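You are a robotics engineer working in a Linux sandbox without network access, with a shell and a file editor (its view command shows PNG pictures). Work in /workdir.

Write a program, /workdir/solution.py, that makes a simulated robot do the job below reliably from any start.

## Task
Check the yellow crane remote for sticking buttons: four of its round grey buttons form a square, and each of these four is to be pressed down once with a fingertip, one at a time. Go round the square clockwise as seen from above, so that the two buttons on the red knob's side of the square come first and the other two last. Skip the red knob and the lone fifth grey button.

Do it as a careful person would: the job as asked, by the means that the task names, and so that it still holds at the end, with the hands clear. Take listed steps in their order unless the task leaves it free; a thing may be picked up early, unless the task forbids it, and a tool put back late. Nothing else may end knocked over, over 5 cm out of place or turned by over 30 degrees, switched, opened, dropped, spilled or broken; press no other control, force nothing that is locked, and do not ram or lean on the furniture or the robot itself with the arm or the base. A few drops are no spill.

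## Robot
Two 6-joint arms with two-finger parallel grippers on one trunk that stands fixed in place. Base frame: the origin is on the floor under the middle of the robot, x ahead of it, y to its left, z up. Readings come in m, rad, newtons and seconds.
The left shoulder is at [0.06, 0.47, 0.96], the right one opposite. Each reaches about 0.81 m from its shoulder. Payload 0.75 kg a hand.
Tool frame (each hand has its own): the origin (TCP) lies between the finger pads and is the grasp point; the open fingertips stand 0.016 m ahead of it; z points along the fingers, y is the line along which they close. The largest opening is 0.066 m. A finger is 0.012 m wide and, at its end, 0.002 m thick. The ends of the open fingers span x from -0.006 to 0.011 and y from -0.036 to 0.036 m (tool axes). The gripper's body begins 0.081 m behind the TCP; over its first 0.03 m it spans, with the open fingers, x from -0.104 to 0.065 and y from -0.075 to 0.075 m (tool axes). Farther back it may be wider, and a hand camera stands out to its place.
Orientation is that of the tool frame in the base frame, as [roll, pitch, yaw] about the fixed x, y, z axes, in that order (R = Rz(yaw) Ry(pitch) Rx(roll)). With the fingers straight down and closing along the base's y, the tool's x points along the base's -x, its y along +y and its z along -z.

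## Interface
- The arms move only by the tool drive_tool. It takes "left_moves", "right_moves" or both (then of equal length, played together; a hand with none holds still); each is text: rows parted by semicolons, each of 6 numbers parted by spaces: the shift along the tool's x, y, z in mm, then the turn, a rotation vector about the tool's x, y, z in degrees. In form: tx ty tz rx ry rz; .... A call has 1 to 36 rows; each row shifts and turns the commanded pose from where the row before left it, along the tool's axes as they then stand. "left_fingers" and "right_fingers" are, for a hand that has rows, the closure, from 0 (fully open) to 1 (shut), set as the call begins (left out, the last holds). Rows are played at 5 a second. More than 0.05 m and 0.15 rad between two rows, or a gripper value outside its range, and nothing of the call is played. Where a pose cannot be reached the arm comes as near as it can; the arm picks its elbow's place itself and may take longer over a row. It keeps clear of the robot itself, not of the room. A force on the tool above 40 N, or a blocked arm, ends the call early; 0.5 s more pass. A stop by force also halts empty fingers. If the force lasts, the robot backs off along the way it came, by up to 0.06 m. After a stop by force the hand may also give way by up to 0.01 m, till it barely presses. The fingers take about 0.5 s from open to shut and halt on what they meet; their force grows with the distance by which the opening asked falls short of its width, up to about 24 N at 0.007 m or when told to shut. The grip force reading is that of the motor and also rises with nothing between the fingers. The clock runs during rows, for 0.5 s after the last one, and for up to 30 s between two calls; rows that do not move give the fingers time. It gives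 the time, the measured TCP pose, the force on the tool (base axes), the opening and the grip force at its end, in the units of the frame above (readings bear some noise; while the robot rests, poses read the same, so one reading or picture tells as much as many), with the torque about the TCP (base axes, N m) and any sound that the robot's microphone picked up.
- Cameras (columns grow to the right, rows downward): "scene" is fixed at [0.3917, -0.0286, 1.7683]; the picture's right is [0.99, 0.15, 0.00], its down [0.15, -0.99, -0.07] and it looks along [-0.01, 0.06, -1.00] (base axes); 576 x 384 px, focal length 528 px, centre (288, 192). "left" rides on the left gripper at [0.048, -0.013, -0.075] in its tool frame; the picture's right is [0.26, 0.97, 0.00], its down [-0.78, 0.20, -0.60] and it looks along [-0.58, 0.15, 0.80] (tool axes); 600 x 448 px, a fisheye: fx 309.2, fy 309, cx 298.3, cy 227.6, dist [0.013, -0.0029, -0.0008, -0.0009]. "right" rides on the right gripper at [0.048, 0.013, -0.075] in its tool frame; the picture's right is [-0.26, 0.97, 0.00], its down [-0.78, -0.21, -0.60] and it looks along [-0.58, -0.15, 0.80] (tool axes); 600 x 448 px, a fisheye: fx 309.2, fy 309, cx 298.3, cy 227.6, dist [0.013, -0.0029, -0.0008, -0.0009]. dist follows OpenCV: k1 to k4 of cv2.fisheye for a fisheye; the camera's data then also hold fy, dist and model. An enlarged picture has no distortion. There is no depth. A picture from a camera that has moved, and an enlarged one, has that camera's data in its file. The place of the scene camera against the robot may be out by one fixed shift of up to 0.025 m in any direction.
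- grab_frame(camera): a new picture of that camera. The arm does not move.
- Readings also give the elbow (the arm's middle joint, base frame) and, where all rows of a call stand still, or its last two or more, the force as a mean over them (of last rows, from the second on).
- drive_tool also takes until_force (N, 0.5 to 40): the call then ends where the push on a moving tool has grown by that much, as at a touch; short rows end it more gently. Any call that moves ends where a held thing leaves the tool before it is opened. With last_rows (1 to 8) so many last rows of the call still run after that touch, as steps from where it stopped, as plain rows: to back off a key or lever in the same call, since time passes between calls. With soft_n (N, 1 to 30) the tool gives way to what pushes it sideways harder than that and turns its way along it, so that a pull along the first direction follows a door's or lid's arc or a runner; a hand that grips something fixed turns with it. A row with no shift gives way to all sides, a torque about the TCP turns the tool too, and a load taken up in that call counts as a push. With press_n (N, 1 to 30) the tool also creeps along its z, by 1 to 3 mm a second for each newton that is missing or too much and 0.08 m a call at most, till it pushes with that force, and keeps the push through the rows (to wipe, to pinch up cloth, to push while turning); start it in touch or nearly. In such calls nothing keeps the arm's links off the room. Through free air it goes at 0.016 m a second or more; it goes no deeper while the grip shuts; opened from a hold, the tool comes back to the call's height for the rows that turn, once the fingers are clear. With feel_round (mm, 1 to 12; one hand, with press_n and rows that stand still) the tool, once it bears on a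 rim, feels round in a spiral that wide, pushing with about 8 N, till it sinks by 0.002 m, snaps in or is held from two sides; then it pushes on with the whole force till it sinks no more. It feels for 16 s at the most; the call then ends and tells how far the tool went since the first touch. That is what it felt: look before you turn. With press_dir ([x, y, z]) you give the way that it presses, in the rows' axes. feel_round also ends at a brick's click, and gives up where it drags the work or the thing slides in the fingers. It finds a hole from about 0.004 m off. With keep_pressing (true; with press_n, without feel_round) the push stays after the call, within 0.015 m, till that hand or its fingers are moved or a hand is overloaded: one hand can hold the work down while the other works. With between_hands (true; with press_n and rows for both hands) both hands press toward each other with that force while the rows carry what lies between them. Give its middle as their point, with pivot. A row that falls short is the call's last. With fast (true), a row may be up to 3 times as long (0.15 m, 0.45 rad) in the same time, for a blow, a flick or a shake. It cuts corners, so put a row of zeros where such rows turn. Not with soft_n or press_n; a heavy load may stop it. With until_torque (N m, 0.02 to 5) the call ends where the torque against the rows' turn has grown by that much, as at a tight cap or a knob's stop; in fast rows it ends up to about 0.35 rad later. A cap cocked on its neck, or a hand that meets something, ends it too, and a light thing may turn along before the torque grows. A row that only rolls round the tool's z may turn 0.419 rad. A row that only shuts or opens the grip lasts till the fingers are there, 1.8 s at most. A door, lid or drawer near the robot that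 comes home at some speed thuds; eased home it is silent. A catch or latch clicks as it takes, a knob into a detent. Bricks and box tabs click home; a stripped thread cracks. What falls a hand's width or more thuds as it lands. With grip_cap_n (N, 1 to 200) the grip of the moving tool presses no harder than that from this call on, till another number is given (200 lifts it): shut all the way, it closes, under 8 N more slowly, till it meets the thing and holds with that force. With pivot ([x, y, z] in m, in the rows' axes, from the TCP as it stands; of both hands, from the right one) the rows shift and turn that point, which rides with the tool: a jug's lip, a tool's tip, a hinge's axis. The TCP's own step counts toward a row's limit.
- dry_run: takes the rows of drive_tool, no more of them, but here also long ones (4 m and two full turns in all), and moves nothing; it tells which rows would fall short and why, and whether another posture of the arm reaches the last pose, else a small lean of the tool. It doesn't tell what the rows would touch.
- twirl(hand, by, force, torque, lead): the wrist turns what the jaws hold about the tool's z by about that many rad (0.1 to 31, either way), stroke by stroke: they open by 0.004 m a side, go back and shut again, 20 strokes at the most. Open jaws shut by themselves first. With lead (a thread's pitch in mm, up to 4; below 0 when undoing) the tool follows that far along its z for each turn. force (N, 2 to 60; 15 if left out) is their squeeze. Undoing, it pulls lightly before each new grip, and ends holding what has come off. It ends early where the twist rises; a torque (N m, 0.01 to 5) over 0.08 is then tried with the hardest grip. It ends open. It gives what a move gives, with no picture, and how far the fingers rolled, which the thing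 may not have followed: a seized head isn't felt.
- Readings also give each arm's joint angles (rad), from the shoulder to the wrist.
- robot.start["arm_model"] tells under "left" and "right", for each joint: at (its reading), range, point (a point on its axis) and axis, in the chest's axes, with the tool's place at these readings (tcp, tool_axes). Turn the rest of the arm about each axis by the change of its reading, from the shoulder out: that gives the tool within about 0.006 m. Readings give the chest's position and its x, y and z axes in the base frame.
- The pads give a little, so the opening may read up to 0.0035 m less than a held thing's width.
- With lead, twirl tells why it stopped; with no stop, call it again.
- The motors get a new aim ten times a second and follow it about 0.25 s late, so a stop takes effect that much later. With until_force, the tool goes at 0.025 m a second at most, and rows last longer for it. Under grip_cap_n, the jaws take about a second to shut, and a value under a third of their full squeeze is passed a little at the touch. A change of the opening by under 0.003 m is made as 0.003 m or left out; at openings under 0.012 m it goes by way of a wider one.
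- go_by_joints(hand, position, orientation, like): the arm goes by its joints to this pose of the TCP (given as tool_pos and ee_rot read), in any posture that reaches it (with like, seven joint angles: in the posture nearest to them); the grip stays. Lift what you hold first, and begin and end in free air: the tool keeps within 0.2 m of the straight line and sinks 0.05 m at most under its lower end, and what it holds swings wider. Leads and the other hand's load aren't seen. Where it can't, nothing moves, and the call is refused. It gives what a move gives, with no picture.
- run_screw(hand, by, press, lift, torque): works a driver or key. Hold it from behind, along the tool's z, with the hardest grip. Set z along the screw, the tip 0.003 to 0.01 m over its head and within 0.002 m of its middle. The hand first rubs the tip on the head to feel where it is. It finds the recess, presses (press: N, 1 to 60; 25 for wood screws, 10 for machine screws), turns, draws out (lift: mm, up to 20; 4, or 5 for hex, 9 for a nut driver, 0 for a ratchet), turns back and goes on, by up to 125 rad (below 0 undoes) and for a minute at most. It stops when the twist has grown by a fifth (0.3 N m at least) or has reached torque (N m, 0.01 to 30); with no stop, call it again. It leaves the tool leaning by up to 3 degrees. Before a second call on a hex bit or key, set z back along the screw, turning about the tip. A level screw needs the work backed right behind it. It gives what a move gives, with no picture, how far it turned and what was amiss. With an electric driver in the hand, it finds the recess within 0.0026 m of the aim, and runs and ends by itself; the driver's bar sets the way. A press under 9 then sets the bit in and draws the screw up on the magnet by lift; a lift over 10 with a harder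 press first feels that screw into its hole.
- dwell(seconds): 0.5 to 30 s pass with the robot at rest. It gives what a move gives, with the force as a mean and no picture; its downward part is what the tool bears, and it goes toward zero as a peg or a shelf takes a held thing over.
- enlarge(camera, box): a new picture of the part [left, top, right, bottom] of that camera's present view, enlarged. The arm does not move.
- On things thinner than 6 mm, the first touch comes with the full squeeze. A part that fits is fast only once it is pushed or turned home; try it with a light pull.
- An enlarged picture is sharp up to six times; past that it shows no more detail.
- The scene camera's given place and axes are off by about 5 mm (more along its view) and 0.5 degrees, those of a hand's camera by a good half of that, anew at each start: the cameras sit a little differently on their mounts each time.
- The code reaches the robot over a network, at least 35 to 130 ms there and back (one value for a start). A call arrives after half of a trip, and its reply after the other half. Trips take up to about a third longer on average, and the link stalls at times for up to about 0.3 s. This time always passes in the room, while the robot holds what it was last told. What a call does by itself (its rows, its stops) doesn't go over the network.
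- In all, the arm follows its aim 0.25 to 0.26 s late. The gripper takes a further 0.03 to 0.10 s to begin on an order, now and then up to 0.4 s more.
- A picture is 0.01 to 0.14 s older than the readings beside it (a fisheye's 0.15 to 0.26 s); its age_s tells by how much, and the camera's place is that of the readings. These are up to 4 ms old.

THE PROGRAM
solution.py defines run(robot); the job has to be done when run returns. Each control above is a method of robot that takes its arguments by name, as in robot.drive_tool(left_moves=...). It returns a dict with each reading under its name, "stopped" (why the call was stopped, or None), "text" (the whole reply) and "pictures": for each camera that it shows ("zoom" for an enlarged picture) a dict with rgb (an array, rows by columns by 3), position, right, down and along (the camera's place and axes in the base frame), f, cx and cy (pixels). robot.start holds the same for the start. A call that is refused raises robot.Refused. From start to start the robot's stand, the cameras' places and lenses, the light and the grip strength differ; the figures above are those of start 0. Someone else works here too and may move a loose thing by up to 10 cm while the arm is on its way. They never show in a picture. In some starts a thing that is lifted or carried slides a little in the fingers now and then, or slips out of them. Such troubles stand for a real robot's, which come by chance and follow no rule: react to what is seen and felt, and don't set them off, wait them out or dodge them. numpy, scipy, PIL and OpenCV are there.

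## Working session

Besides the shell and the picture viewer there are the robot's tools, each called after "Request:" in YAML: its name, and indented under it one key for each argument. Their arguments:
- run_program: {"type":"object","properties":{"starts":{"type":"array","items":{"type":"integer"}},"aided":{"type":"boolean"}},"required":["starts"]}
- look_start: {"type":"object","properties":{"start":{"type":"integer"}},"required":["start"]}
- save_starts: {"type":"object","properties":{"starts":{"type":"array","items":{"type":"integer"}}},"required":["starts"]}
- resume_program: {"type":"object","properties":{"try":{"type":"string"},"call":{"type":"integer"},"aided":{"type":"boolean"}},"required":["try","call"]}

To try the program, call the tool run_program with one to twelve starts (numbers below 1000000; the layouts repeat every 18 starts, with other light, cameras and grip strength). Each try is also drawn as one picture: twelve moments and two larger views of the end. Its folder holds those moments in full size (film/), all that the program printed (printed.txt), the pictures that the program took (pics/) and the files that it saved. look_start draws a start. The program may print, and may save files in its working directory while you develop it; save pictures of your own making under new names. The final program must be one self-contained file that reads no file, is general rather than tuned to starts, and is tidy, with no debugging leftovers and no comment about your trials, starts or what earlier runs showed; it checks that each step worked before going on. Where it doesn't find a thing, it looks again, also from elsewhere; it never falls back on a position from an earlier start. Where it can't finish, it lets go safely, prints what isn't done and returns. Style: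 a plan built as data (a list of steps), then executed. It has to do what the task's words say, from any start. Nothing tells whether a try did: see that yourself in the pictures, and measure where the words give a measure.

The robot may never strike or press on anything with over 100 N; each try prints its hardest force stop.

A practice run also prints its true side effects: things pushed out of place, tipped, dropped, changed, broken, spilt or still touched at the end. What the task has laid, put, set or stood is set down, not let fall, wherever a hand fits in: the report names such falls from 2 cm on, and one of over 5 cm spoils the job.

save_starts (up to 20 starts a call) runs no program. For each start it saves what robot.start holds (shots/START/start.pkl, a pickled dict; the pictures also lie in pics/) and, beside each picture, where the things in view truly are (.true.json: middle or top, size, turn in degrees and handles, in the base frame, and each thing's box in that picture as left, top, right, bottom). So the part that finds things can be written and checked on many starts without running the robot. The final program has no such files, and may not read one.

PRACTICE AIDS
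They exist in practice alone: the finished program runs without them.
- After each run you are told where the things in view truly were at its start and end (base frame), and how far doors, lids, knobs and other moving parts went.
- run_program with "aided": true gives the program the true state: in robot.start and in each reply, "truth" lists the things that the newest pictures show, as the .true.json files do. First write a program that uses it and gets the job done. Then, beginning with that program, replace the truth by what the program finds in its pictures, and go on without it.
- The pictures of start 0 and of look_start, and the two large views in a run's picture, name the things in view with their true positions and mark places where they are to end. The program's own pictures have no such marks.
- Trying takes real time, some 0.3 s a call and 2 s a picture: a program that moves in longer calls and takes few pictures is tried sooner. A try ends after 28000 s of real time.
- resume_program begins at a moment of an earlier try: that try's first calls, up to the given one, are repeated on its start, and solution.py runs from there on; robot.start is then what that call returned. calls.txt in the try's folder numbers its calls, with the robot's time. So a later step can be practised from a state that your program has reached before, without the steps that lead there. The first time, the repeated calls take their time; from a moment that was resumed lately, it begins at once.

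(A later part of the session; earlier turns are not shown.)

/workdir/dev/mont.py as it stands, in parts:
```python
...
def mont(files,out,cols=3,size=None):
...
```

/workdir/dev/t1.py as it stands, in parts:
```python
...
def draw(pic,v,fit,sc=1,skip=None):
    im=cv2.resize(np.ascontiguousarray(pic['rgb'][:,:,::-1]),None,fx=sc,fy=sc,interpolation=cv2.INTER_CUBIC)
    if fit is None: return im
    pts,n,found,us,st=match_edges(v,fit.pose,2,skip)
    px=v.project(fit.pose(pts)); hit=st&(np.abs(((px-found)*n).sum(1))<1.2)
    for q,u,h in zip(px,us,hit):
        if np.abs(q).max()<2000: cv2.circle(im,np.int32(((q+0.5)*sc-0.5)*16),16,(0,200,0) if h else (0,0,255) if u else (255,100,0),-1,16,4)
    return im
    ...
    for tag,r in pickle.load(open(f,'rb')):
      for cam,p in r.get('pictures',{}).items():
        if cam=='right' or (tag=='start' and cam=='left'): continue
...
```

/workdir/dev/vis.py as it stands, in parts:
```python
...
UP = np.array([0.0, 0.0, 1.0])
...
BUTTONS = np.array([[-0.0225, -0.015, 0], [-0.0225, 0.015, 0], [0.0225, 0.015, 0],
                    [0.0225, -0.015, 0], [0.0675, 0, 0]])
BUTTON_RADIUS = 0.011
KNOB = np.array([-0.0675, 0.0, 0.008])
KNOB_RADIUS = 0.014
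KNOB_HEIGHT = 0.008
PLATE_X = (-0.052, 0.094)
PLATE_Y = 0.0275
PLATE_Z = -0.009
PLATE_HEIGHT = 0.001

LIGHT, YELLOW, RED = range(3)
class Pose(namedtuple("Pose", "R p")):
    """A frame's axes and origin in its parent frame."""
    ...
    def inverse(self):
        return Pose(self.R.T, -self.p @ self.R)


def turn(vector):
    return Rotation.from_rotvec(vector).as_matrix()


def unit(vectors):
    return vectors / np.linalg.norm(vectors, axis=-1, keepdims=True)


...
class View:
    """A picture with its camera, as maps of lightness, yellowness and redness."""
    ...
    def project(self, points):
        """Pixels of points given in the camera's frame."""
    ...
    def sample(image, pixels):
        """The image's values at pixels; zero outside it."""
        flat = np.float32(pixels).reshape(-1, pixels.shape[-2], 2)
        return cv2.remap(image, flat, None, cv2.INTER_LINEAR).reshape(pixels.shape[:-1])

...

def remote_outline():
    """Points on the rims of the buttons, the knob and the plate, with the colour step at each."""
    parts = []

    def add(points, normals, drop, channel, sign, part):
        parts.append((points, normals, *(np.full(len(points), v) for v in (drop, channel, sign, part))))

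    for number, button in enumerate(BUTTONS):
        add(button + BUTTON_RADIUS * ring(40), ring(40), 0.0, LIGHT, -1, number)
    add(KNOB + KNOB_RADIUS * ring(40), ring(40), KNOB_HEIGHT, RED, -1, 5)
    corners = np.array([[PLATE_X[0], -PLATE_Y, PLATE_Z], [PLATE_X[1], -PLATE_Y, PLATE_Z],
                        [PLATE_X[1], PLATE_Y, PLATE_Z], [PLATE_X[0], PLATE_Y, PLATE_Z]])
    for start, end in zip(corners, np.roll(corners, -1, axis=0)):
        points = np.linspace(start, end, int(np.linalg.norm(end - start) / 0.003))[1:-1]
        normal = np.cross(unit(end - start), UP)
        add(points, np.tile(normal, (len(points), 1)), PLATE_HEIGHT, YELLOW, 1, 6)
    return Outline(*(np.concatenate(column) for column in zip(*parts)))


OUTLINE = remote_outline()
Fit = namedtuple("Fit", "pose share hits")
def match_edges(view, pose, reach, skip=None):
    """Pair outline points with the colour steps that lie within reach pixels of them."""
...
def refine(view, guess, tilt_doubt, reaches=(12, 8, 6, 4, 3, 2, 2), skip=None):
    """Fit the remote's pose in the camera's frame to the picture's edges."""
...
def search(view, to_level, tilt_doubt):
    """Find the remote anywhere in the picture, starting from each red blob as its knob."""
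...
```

View /workdir/dev/a.png

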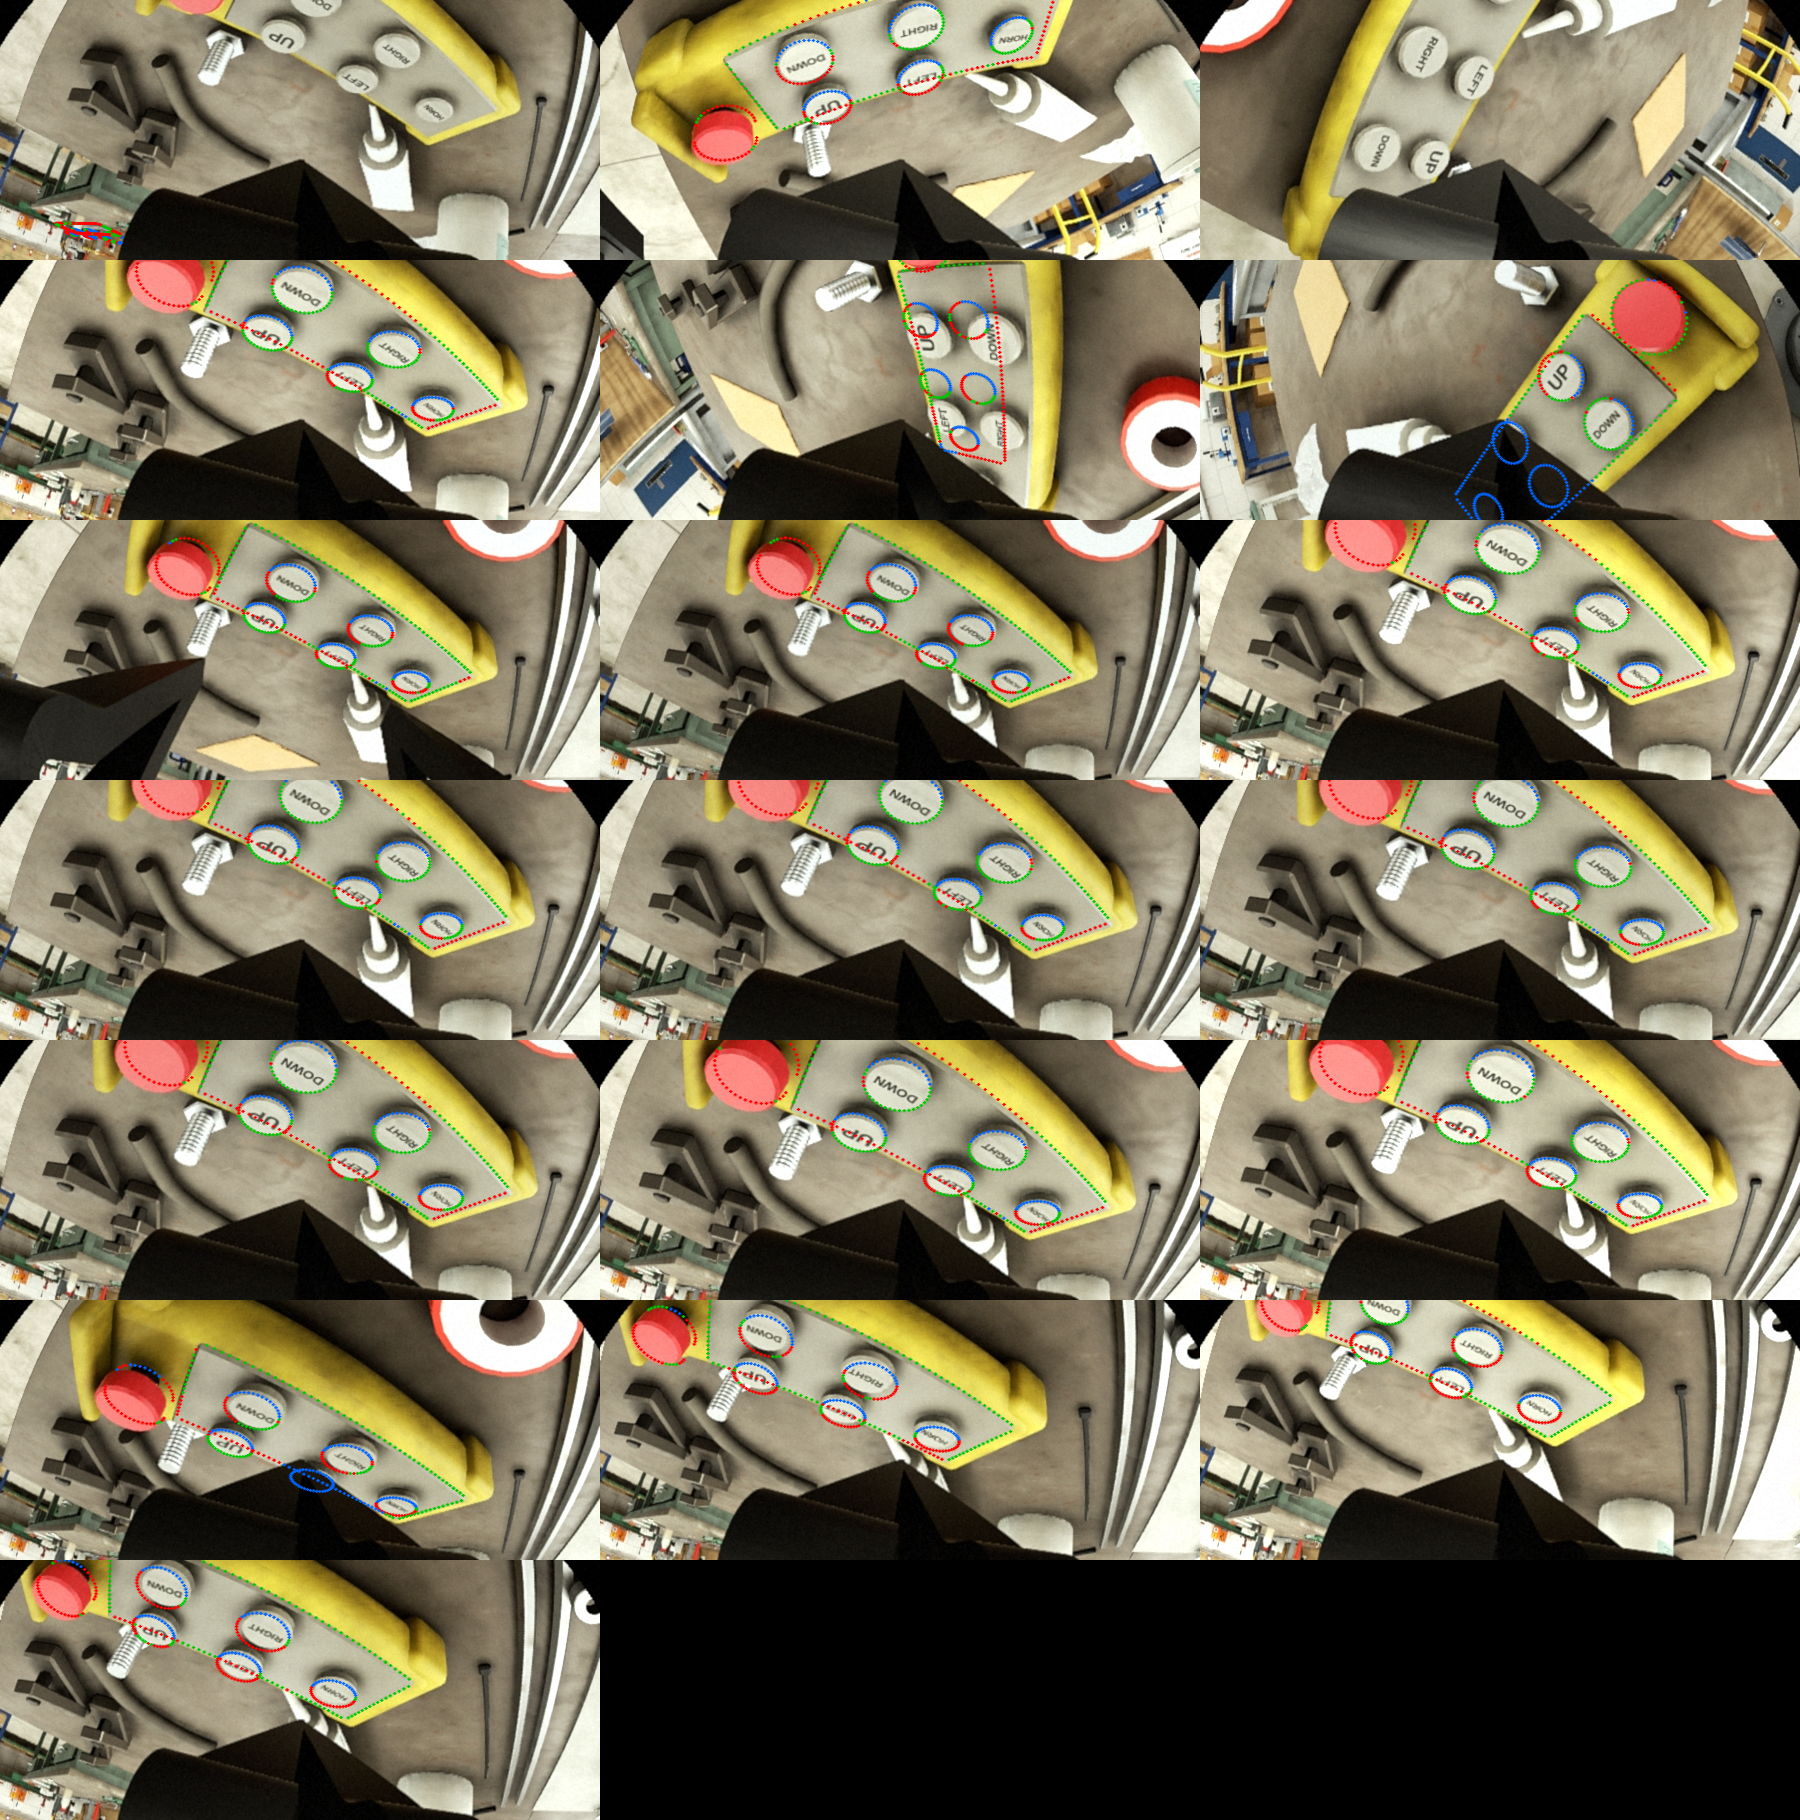

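```bash
cd /workdir; cat > dev/ba.py <<'EOF'
import sys,pickle,json,time; sys.path.insert(0,'dev')
import vis; from vis import *; from mont import mont; from t1 import draw
from scipy.optimize import least_squares
names=['br','kx','kz','kr','kh','px0','px1','py','pz','ph','hx']
def setp(x):
    x=np.array(x)/1000
    vis.BUTTON_RADIUS=x[0]; vis.KNOB=np.array([x[1],0,x[2]]); vis.KNOB_RADIUS=x[3]; vis.KNOB_HEIGHT=x[4]
    vis.PLATE_X=(x[5],x[6]); vis.PLATE_Y=x[7]; vis.PLATE_Z=x[8]; vis.PLATE_HEIGHT=x[9]; vis.BUTTONS[4,0]=x[10]
    vis.OUTLINE=vis.remote_outline()
src=open('dev/vis.py').read()
import types
exec(src[src.index('def remote_outline'):src.index('OUTLINE = remote')].replace("int(np.linalg.norm(end - start) / 0.003)","48 if abs(end[0]-start[0])>0.01 else 18"),vis.__dict__)
x=np.array([11,-67.5,12,14,9,-52,94,27.5,-7.5,1.5,67.5]); setp(x)
items=[]
for f in sys.argv[1:]:
    for tag,r in pickle.load(open(f,'rb')):
      for cam,p in r.get('pictures',{}).items():
        if cam in('right','scene') or (tag=='start' and cam=='left'): continue
        v=View(p); fit=search(v,v.camera.R.T,0.08 if v.fisheye else 0.01)
        if fit is None or fit.hits[:5].sum()<15: continue
        W=v.camera@fit.pose
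        if abs(W.p[2]-0.974)>0.02 or abs(W.p[1]-0.03)>0.06: continue
        items.append([p,v,fit.pose])
print(len(items))
for reach in (10,8,6,5,4,3,3,2,2):
    M=[match_edges(v,pose,reach) for p,v,pose in items]
    def res(z):
        setp(z[:len(x)]); O=vis.OUTLINE; out=[]
        for k,((p,v,pose),(pts,n,found,us,st)) in enumerate(zip(items,M)):
            c=z[len(x)+6*k:][:6]/1000; P=pose@Pose(turn(c[:3]),c[3:])
            facing=np.sum(unit(pose.inverse().p-O.points)*O.normals,axis=1)
            pts=O.points-np.outer((facing>0)*O.drop,UP)
            out.append(((v.project(P(pts))-found)*n).sum(1)[st])
        return np.concatenate(out)
    s=least_squares(res,np.r_[x,np.zeros(6*len(items))],loss='cauchy',f_scale=0.25*reach,max_nfev=12,diff_step=None)
    x=s.x[:len(x)]; setp(x)
    for k,it in enumerate(items):
        c=s.x[len(x)+6*k:][:6]/1000; it[2]=it[2]@Pose(turn(c[:3]),c[3:])
    print(reach,dict(zip(names,x.round(2).tolist())),np.median(np.abs(s.fun)))
ims=[]
for p,v,pose in items:
    fit=refine(v,pose,0.05,(3,2,2)); W=v.camera@fit.pose
    print(round(fit.share,2),fit.hits,W.p,np.degrees(Rotation.from_matrix(W.R).as_euler('xyz')).round(1))
    if v.fisheye: ims.append(draw(p,v,fit,1.5)[:330])
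mont(ims[:3]+ims[3::3],'dev/a.png',2)
EOF
python3 dev/ba.py runs/002_start0/log.pkl runs/004_start0/log.pkl
```

```text
17
10 {'br': 10.63, 'kx': -69.01, 'kz': 11.85, 'kr': 14.07, 'kh': 8.43, 'px0': -51.77, 'px1': 95.62, 'py': 27.61, 'pz': -7.4, 'ph': 0.62, 'hx': 67.78} 0.28116720794500616
8 {'br': 10.63, 'kx': -69.01, 'kz': 11.9, 'kr': 14.11, 'kh': 8.47, 'px0': -51.78, 'px1': 95.55, 'py': 27.6, 'pz': -7.39, 'ph': 0.65, 'hx': 67.76} 0.27427155047205437
6 {'br': 10.64, 'kx': -69.01, 'kz': 11.91, 'kr': 14.11, 'kh': 8.48, 'px0': -51.79, 'px1': 95.5, 'py': 27.6, 'pz': -7.41, 'ph': 0.66, 'hx': 67.79} 0.2595742643179384
5 {'br': 10.65, 'kx': -68.99, 'kz': 11.93, 'kr': 14.11, 'kh': 8.45, 'px0': -51.77, 'px1': 95.45, 'py': 27.6, 'pz': -7.4, 'ph': 0.65, 'hx': 67.79} 0.2553067201173901
4 {'br': 10.67, 'kx': -68.97, 'kz': 11.97, 'kr': 14.12, 'kh': 8.46, 'px0': -51.77, 'px1': 95.44, 'py': 27.62, 'pz': -7.39, 'ph': 0.64, 'hx': 67.8} 0.24631377700767093
3 {'br': 10.71, 'kx': -68.95, 'kz': 12.02, 'kr': 14.11, 'kh': 8.45, 'px0': -51.75, 'px1': 95.4, 'py': 27.63, 'pz': -7.36, 'ph': 0.6, 'hx': 67.76} 0.2334296518641486
3 {'br': 10.72, 'kx': -68.94, 'kz': 12.03, 'kr': 14.12, 'kh': 8.46, 'px0': -51.75, 'px1': 95.39, 'py': 27.64, 'pz': -7.36, 'ph': 0.59, 'hx': 67.75} 0.23745261125702113
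2 {'br': 10.77, 'kx': -68.86, 'kz': 12.09, 'kr': 14.1, 'kh': 8.46, 'px0': -51.69, 'px1': 95.28, 'py': 27.63, 'pz': -7.31, 'ph': 0.59, 'hx': 67.64} 0.22290516894325768
2 {'br': 10.78, 'kx': -68.86, 'kz': 12.08, 'kr': 14.11, 'kh': 8.45, 'px0': -51.69, 'px1': 95.29, 'py': 27.64, 'pz': -7.32, 'ph': 0.56, 'hx': 67.63} 0.21997352109174903
0.85 [15 19 24 20 22 36 80] [0.5074 0.0125 0.9646] [ 2.6 -1.6 25.9]
0.92 [21 22 24 21 23 28 94] [0.5083 0.0125 0.9653] [ 2.7 -1.6 26. ]
0.91 [20 30  0  0  0 32 53] [0.5092 0.0135 0.9651] [ 2.2 -1.4 25.6]
0.99 [ 40  40  40  37  31  37 124] [0.4835 0.0108 0.9786] [ 0.7  0.5 27.9]
0.92 [ 23  22  24  23  23  32 108] [0.507  0.0125 0.9645] [ 2.8 -1.4 25.8]
0.89 [ 18  24  24  21  22  33 109] [0.507  0.0124 0.9645] [ 2.7 -1.4 25.8]
0.91 [20 23 25 19 22 27 91] [0.5079 0.0125 0.9656] [ 2.5 -1.6 26. ]
0.91 [19 25 25 19 23 22 88] [0.5081 0.0128 0.9656] [ 2.5 -1.6 25.9]
0.92 [19 25 25 21 23 22 88] [0.5082 0.0127 0.9656] [ 2.5 -1.6 26. ]
0.9 [19 21 25 21 23 24 89] [0.5082 0.0126 0.9653] [ 2.6 -1.6 25.9]
0.9 [16 23 25 20 23 27 91] [0.5081 0.0125 0.9656] [ 2.5 -1.6 25.9]
0.88 [21 21 24 18 21 30 94] [0.508  0.012  0.9654] [ 2.6 -1.6 25.9]
0.9 [19 20 25 21 22 30 95] [0.508  0.0122 0.9654] [ 2.5 -1.6 26. ]
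0.85 [19 19 22  0 19 24 79] [0.5069 0.0105 0.9641] [ 2.6 -1.4 25.8]
0.83 [17 19 19 21 20 34 92] [0.5055 0.0123 0.9632] [ 2.6 -1.  25.5]
0.88 [16 19 20 20 24 27 84] [0.5055 0.0133 0.9632] [ 2.6 -1.2 25.7]
0.84 [14 21 22 21 19 34 92] [0.5056 0.0128 0.963 ] [ 2.6 -1.1 25.6]
```

View /workdir/dev/a.png

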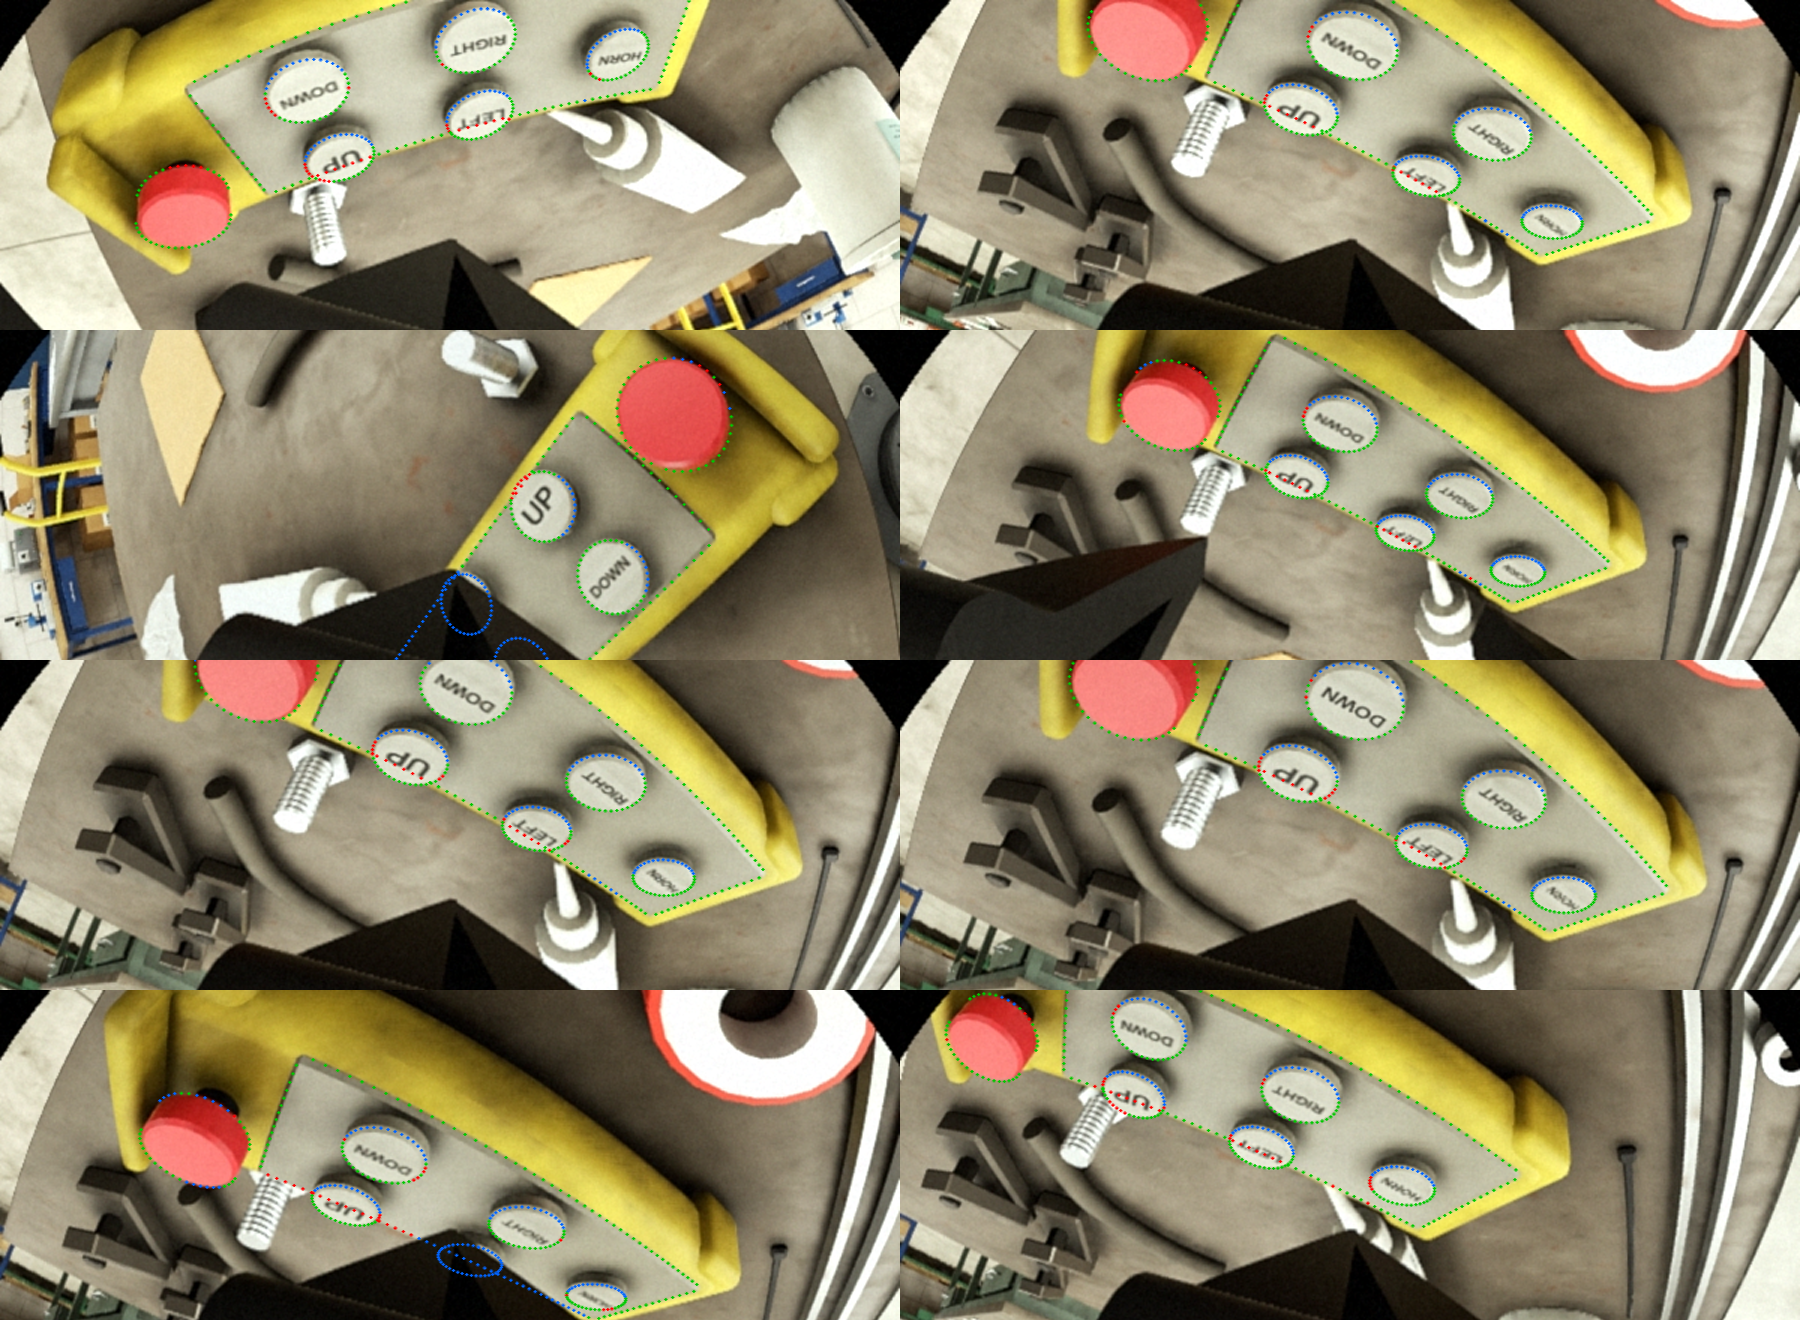

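```bash
cd /workdir; python3 - <<'EOF'
import re
s=open('dev/vis.py').read()
s=s.replace("BUTTON_RADIUS = 0.011","BUTTON_RADIUS = 0.0108").replace("KNOB = np.array([-0.0675, 0.0, 0.008])","KNOB = np.array([-0.0688, 0.0, 0.012])").replace("KNOB_RADIUS = 0.014\n","KNOB_RADIUS = 0.0141\n").replace("KNOB_HEIGHT = 0.008\n","KNOB_HEIGHT = 0.0085\n").replace("PLATE_X = (-0.052, 0.094)","PLATE_X = (-0.0517, 0.0952)").replace("PLATE_Y = 0.0275","PLATE_Y = 0.0276").replace("PLATE_Z = -0.009","PLATE_Z = -0.0073").replace("PLATE_HEIGHT = 0.001\n","PLATE_HEIGHT = 0.0006\n")
open('dev/vis.py','w').write(s)
import cv2,numpy as np
def crop(f,c):
    im=cv2.imread(f); im=(255*(im/255.)**0.55).astype(np.uint8)
    x0,y0=c[0]-50,c[1]-15
    im=cv2.resize(im[y0:y0+75,x0:x0+100],None,fx=6,fy=6,interpolation=cv2.INTER_CUBIC)
    for x in range((x0+9)//10*10,x0+100,10): cv2.putText(im,str(x),((x-x0)*6-10,12),0,0.4,(0,0,255),1); cv2.line(im,((x-x0)*6+3,14),((x-x0)*6+3,22),(0,0,255))
    for y in range((y0+9)//10*10,y0+75,10): cv2.putText(im,str(y),(0,(y-y0)*6+7),0,0.4,(0,0,255),1); cv2.line(im,(26,(y-y0)*6+3),(34,(y-y0)*6+3),(0,0,255))
    return im
P='runs/004_start0/pics/'; Q='runs/002_start0/pics/'
a=np.hstack([crop(Q+'002_left.png',(200,140)),crop(Q+'014_left.png',(302,160)),crop(P+'000_left.png',(392,184))])
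b=np.hstack([crop(P+'000_right.png',(215,205)),crop(P+'019_left.png',(302,160)),crop(P+'000_right.png',(395,157))])
cv2.imwrite('dev/a.png',np.vstack([a,b]))
EOF
```

```text
(no output)
```

View /workdir/dev/a.png

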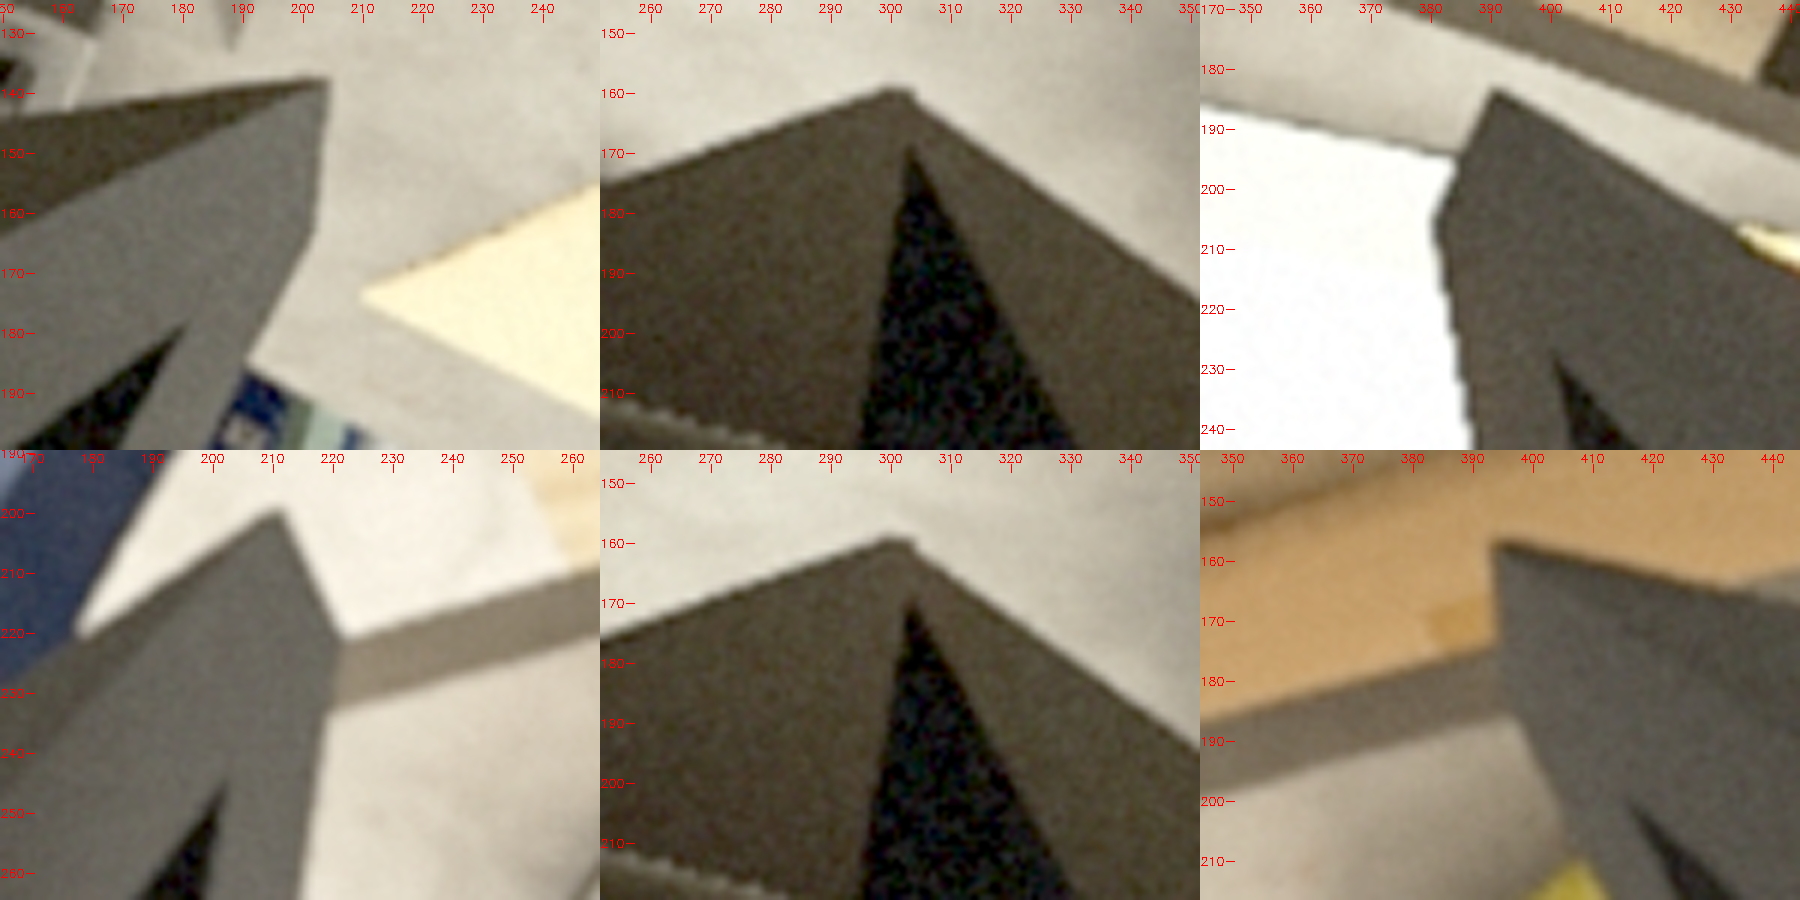

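```bash
cd /workdir; cat > dev/f1.py <<'EOF'
import sys,pickle; sys.path.insert(0,'dev')
from vis import *
from scipy.optimize import least_squares
np.set_printoptions(precision=4, suppress=True, linewidth=200)
d=pickle.load(open('shots/0/start.pkl','rb'))
V={h:View(d['pictures'][h]) for h in ('left','right')}
M={h:Pose(Rotation.from_euler('xyz',d[h+'_ee_rot']).as_matrix(),np.array(d[h+'_tool_pos'])).inverse()@V[h].camera for h in V}
obs=[('left',-1,.033,'apex',(204.3,137.3)),('left',-1,.033,'outer',(150,143.7)),('left',-1,.033,'heel',(202,163)),('left',-1,.033,'inner',(190.5,184.5)),
('left',1,.033,'apex',(390.3,183.2)),('left',1,.033,'outer',(431,206.3)),('left',1,.033,'heel',(380.3,205)),('left',1,.033,'inner',(386,235)),
('left',-1,0,'apex',(302.5,159.3)),('left',-1,0,'outer',(252,175.5)),('left',1,0,'outer',(351,194.5)),
('right',1,.033,'apex',(393.2,156.3)),('right',1,.033,'outer',(444,167)),('right',1,.033,'inner',(405,201)),
('right',-1,.033,'apex',(211.3,199.3)),('right',-1,.033,'outer',(178,220.5)),('right',-1,.033,'heel',(222,222)),('right',-1,.033,'inner',(215,264))]
def res(z):
    xb,ox,oy,oyy,ix=z[:5]; D={'left':z[5:8]/1000,'right':z[8:11]/1000}; out=[]
    for h,s,g,k,px in obs:
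        P=lambda X:V[h].project(M[h].inverse()(np.array(X)*[1,s,1]-D[h]))
        if k=='apex': out+=list(P([.009,g,.016])-px)
        elif k=='heel': out+=list(P([xb/1000,g,.016])-px)
        else:
            t=np.linspace(0,0.06,600)[:,None]
            L=np.array([.009,g+oyy/1000,.016])+t*[ox,oy,-1] if k=='outer' else np.array([xb/1000,g,.016])+t*[ix,0,-1]
            Q=P(L); i=np.argmin(np.linalg.norm(Q-px,axis=1)); i=min(i,598); tt=unit(Q[i+1]-Q[i]); out.append(tt[0]*(Q[i]-px)[1]-tt[1]*(Q[i]-px)[0])
            if show: print(h,s,k,t[i])
    return np.array(out)
show=0
s=least_squares(res,[0,0.1,0.4,1,-0.1,0,0,0,0,0,0]); print(s.x,s.fun.round(1)); show=1; res(s.x)
EOF
python3 dev/f1.py
```

```text
[-0.9332  0.15    0.3069  5.6882 -0.183   0.4304  1.0409 -4.078   8.5109 -0.2362 -2.5926] [ 0.   0.1 -1.  -0.9  0.7 -0.7  0.5 -0.9 -0.1 -0.1 -0.1 -0.3 -1.2 -0.7 -0.1 -0.6  0.6  0.9  0.   0.3  0.2  0.2  0.4 -0.2 -1.   0.1]
left -1 outer [0.0186]
left -1 inner [0.0114]
left 1 outer [0.0146]
left 1 inner [0.0147]
left -1 outer [0.0268]
left 1 outer [0.0232]
right 1 outer [0.0175]
right 1 inner [0.0098]
right -1 outer [0.012]
right -1 inner [0.0199]
```

```bash
cd /workdir; cat > dev/f2.py <<'EOF'
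import sys,pickle; sys.path.insert(0,'dev')
from vis import *; from mont import mont
from scipy.optimize import least_squares
np.set_printoptions(precision=2, suppress=True, linewidth=200)
def segs(z,gap,shut=False):
    xb,ox,oy,oyy,ix=z
    S=[]
    for s in (-1,1):
        a=np.array([.009,gap/2,.016]); b=np.array([xb/1000,gap/2,.016]); a2=a+[0,oyy/1000,0]
        for p,q in [(a2+0.018*np.array([ox,oy,-1]),a2)]+([] if shut else [(a,b),(b,b+0.012*np.array([ix,0,-1]))]):
            pts=np.linspace(p,q,14)[1:-1]*[1,s,1]; S.append((pts,np.tile(unit((q-p)*[1,s,1])*s,(12,1))))
    return np.concatenate([x[0] for x in S]),np.concatenate([x[1] for x in S])
def geom(v,M,z,gap,shut,D):
    P,T=segs(z,gap,shut); Mi=M.inverse()
    px=v.project(Mi(P+D[...,None,:])); t=v.project(Mi(P+1e-4*T))-v.project(Mi(P))
    n=unit(np.c_[-t[:,1],t[:,0]])
    return px,n
def score(v,M,z,gap,shut,D,w):
    px,n=geom(v,M,z,gap,shut,D)
    return np.clip(v.sample(v.maps[0],px+w*n)-v.sample(v.maps[0],px-w*n),-0.5,0.5).mean(-1)
def grid(h,n): 
    g=np.linspace(-h,h,n); return np.stack(np.meshgrid(g,g,g),-1).reshape(-1,3)
items=[]
for s in range(18):
    d=pickle.load(open(f'shots/{s}/start.pkl','rb'))
    for h in ('left','right'):
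        v=View(d['pictures'][h]); M=Pose(Rotation.from_euler('xyz',d[h+'_ee_rot']).as_matrix(),np.array(d[h+'_tool_pos'])).inverse()@v.camera
        items.append([s,h,v,M,0.066,False,d['pictures'][h],None])
L=pickle.load(open('runs/002_start0/log.pkl','rb'))
z=np.array([-1,0.15,0.42,1.5,-0.18])
for it in items:
    D=np.zeros(3)
    for h,n,w in ((0.012,25,2.5),(0.0015,11,1.5)):
        G=D+grid(h,n); sc=score(it[2],it[3],z,it[4],it[5],G,w); D=G[np.argmax(sc)]
    it[7]=D; it.append(sc.max())
pic=[r['pictures']['left'] for t,r in L if t=='f' and 'left' in r['pictures']][4]
extra=[0,'left',View(pic),items[0][3],0.0,True,pic,None,0]
for rep in range(4):
    extra[7]=items[0][7]
    Ms=[]
    for it in items+[extra]:
        v=it[2]; px,n=geom(v,it[3],z,it[4],it[5],it[7]); off=np.arange(-5,5.01,0.25)
        pr=v.sample(np.exp(v.maps[0]/2),px[:,None]+off[None,:,None]*n[:,None]); st=pr[:,8:]-pr[:,:-8]; b=st.argmax(1)
        Ms.append((px+off[4:-4][b][:,None]*n,n,st.max(1)>0.8))
    def res(x):
        out=[]
        for k,(it,(f,n,ok)) in enumerate(zip(items+[extra],Ms)):
            px,_=geom(it[2],it[3],x[:5],it[4],it[5],x[5+3*(k%36):][:3]/1000); out.append(((px-f)*n).sum(1)[ok]*(3 if k==36 else 1))
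        return np.concatenate(out)
    s=least_squares(res,np.r_[z,np.concatenate([it[7]*1000 for it in items])],loss='cauchy',f_scale=0.7,max_nfev=10)
    z=s.x[:5]
    for k,it in enumerate(items): it[7]=s.x[5+3*k:][:3]/1000
    print(z.round(3).tolist(),np.median(np.abs(s.fun)))
ims=[]
for it in items+[extra]:
    print(it[0],it[1],it[7]*1000,round(float(it[8]),2))
    im=(255*(it[6]['rgb'][:,:,::-1]/255.)**0.6).astype(np.uint8)[115:245,140:460]; im=cv2.resize(im,None,fx=1.4,fy=1.4)
    px,n=geom(it[2],it[3],z,it[4],it[5],it[7])
    for q in px: cv2.circle(im,np.int32(((q-[140,115]+.5)*1.4-.5)*16),14,(0,0,255),-1,16,4)
    ims.append(im)
for h in ('left','right'):
    A=np.array([it[7] for it in items if it[1]==h])*1000; print(h,A.mean(0),A.std(0))
mont(ims[:23]+ims[-1:],'dev/a.png',4)
EOF
python3 dev/f2.py
```

```text
[-0.599, 0.186, 0.469, 1.932, -0.182] 0.29607041761665653
[-0.428, 0.202, 0.43, 2.617, -0.186] 0.2691795957683125
[-0.436, 0.202, 0.428, 2.603, -0.184] 0.26228497985393084
[-0.459, 0.2, 0.436, 2.527, -0.184] 0.2595469462761566
0 left [-1.64 -0.82  3.73] 0.49
0 right [-9.2  -0.06  3.08] 0.45
1 left [-4.99  1.71  2.13] 0.41
1 right [ 2.88  3.84 -2.6 ] 0.49
2 left [ 0.87 -1.4  -0.92] 0.48
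2 right [ 7.31  0.46 -8.62] 0.33
3 left [-2.56 -0.5   2.97] 0.36
3 right [-3.22  2.67  3.93] 0.44
4 left [ 1.01 -3.35  0.71] 0.48
4 right [-0.4   0.47 -4.89] 0.49
5 left [ 1.23 -0.2   7.37] 0.46
5 right [ 1.96  1.98 -1.2 ] 0.48
6 left [ 2.39 -0.58 -6.  ] 0.38
6 right [ 1.24  2.77 -0.05] 0.4
7 left [-2.55 -2.79  3.73] 0.48
7 right [ 2.48  1.14 -2.03] 0.5
8 left [ 0.21  0.28 -3.  ] 0.49
8 right [-1.94 -2.3   2.49] 0.47
9 left [ 0.49  2.16 -4.69] 0.38
9 right [ 1.82  1.82 -8.86] 0.29
10 left [ 2.96 -3.44 -1.07] 0.41
10 right [-2.16  3.52  1.15] 0.48
11 left [ 1.07  0.26 -1.53] 0.47
11 right [-1.18  3.27  0.92] 0.49
12 left [0.3  1.81 0.06] 0.5
12 right [-2.32 -0.03 -4.59] 0.49
13 left [-1.68  0.08  0.71] 0.48
13 right [ 1.16 -0.61  2.39] 0.46
14 left [-1.55 -0.46 -1.57] 0.4
14 right [-1.68 -0.22 -5.77] 0.5
15 left [-3.8  -2.33 -0.13] 0.5
15 right [-3.42 -1.05 -3.42] 0.48
16 left [-5.09  0.47  4.9 ] 0.44
16 right [ 2.18  0.04 -1.95] 0.47
17 left [ 1.52 -1.56 -7.36] 0.46
17 right [-2.94 -0.14  1.47] 0.48
0 left [-1.67 -0.82  3.71] 0.0
left [-0.65 -0.59  0.  ] [2.36 1.62 3.72]
right [-0.41  0.98 -1.59] [3.44 1.69 3.76]
```

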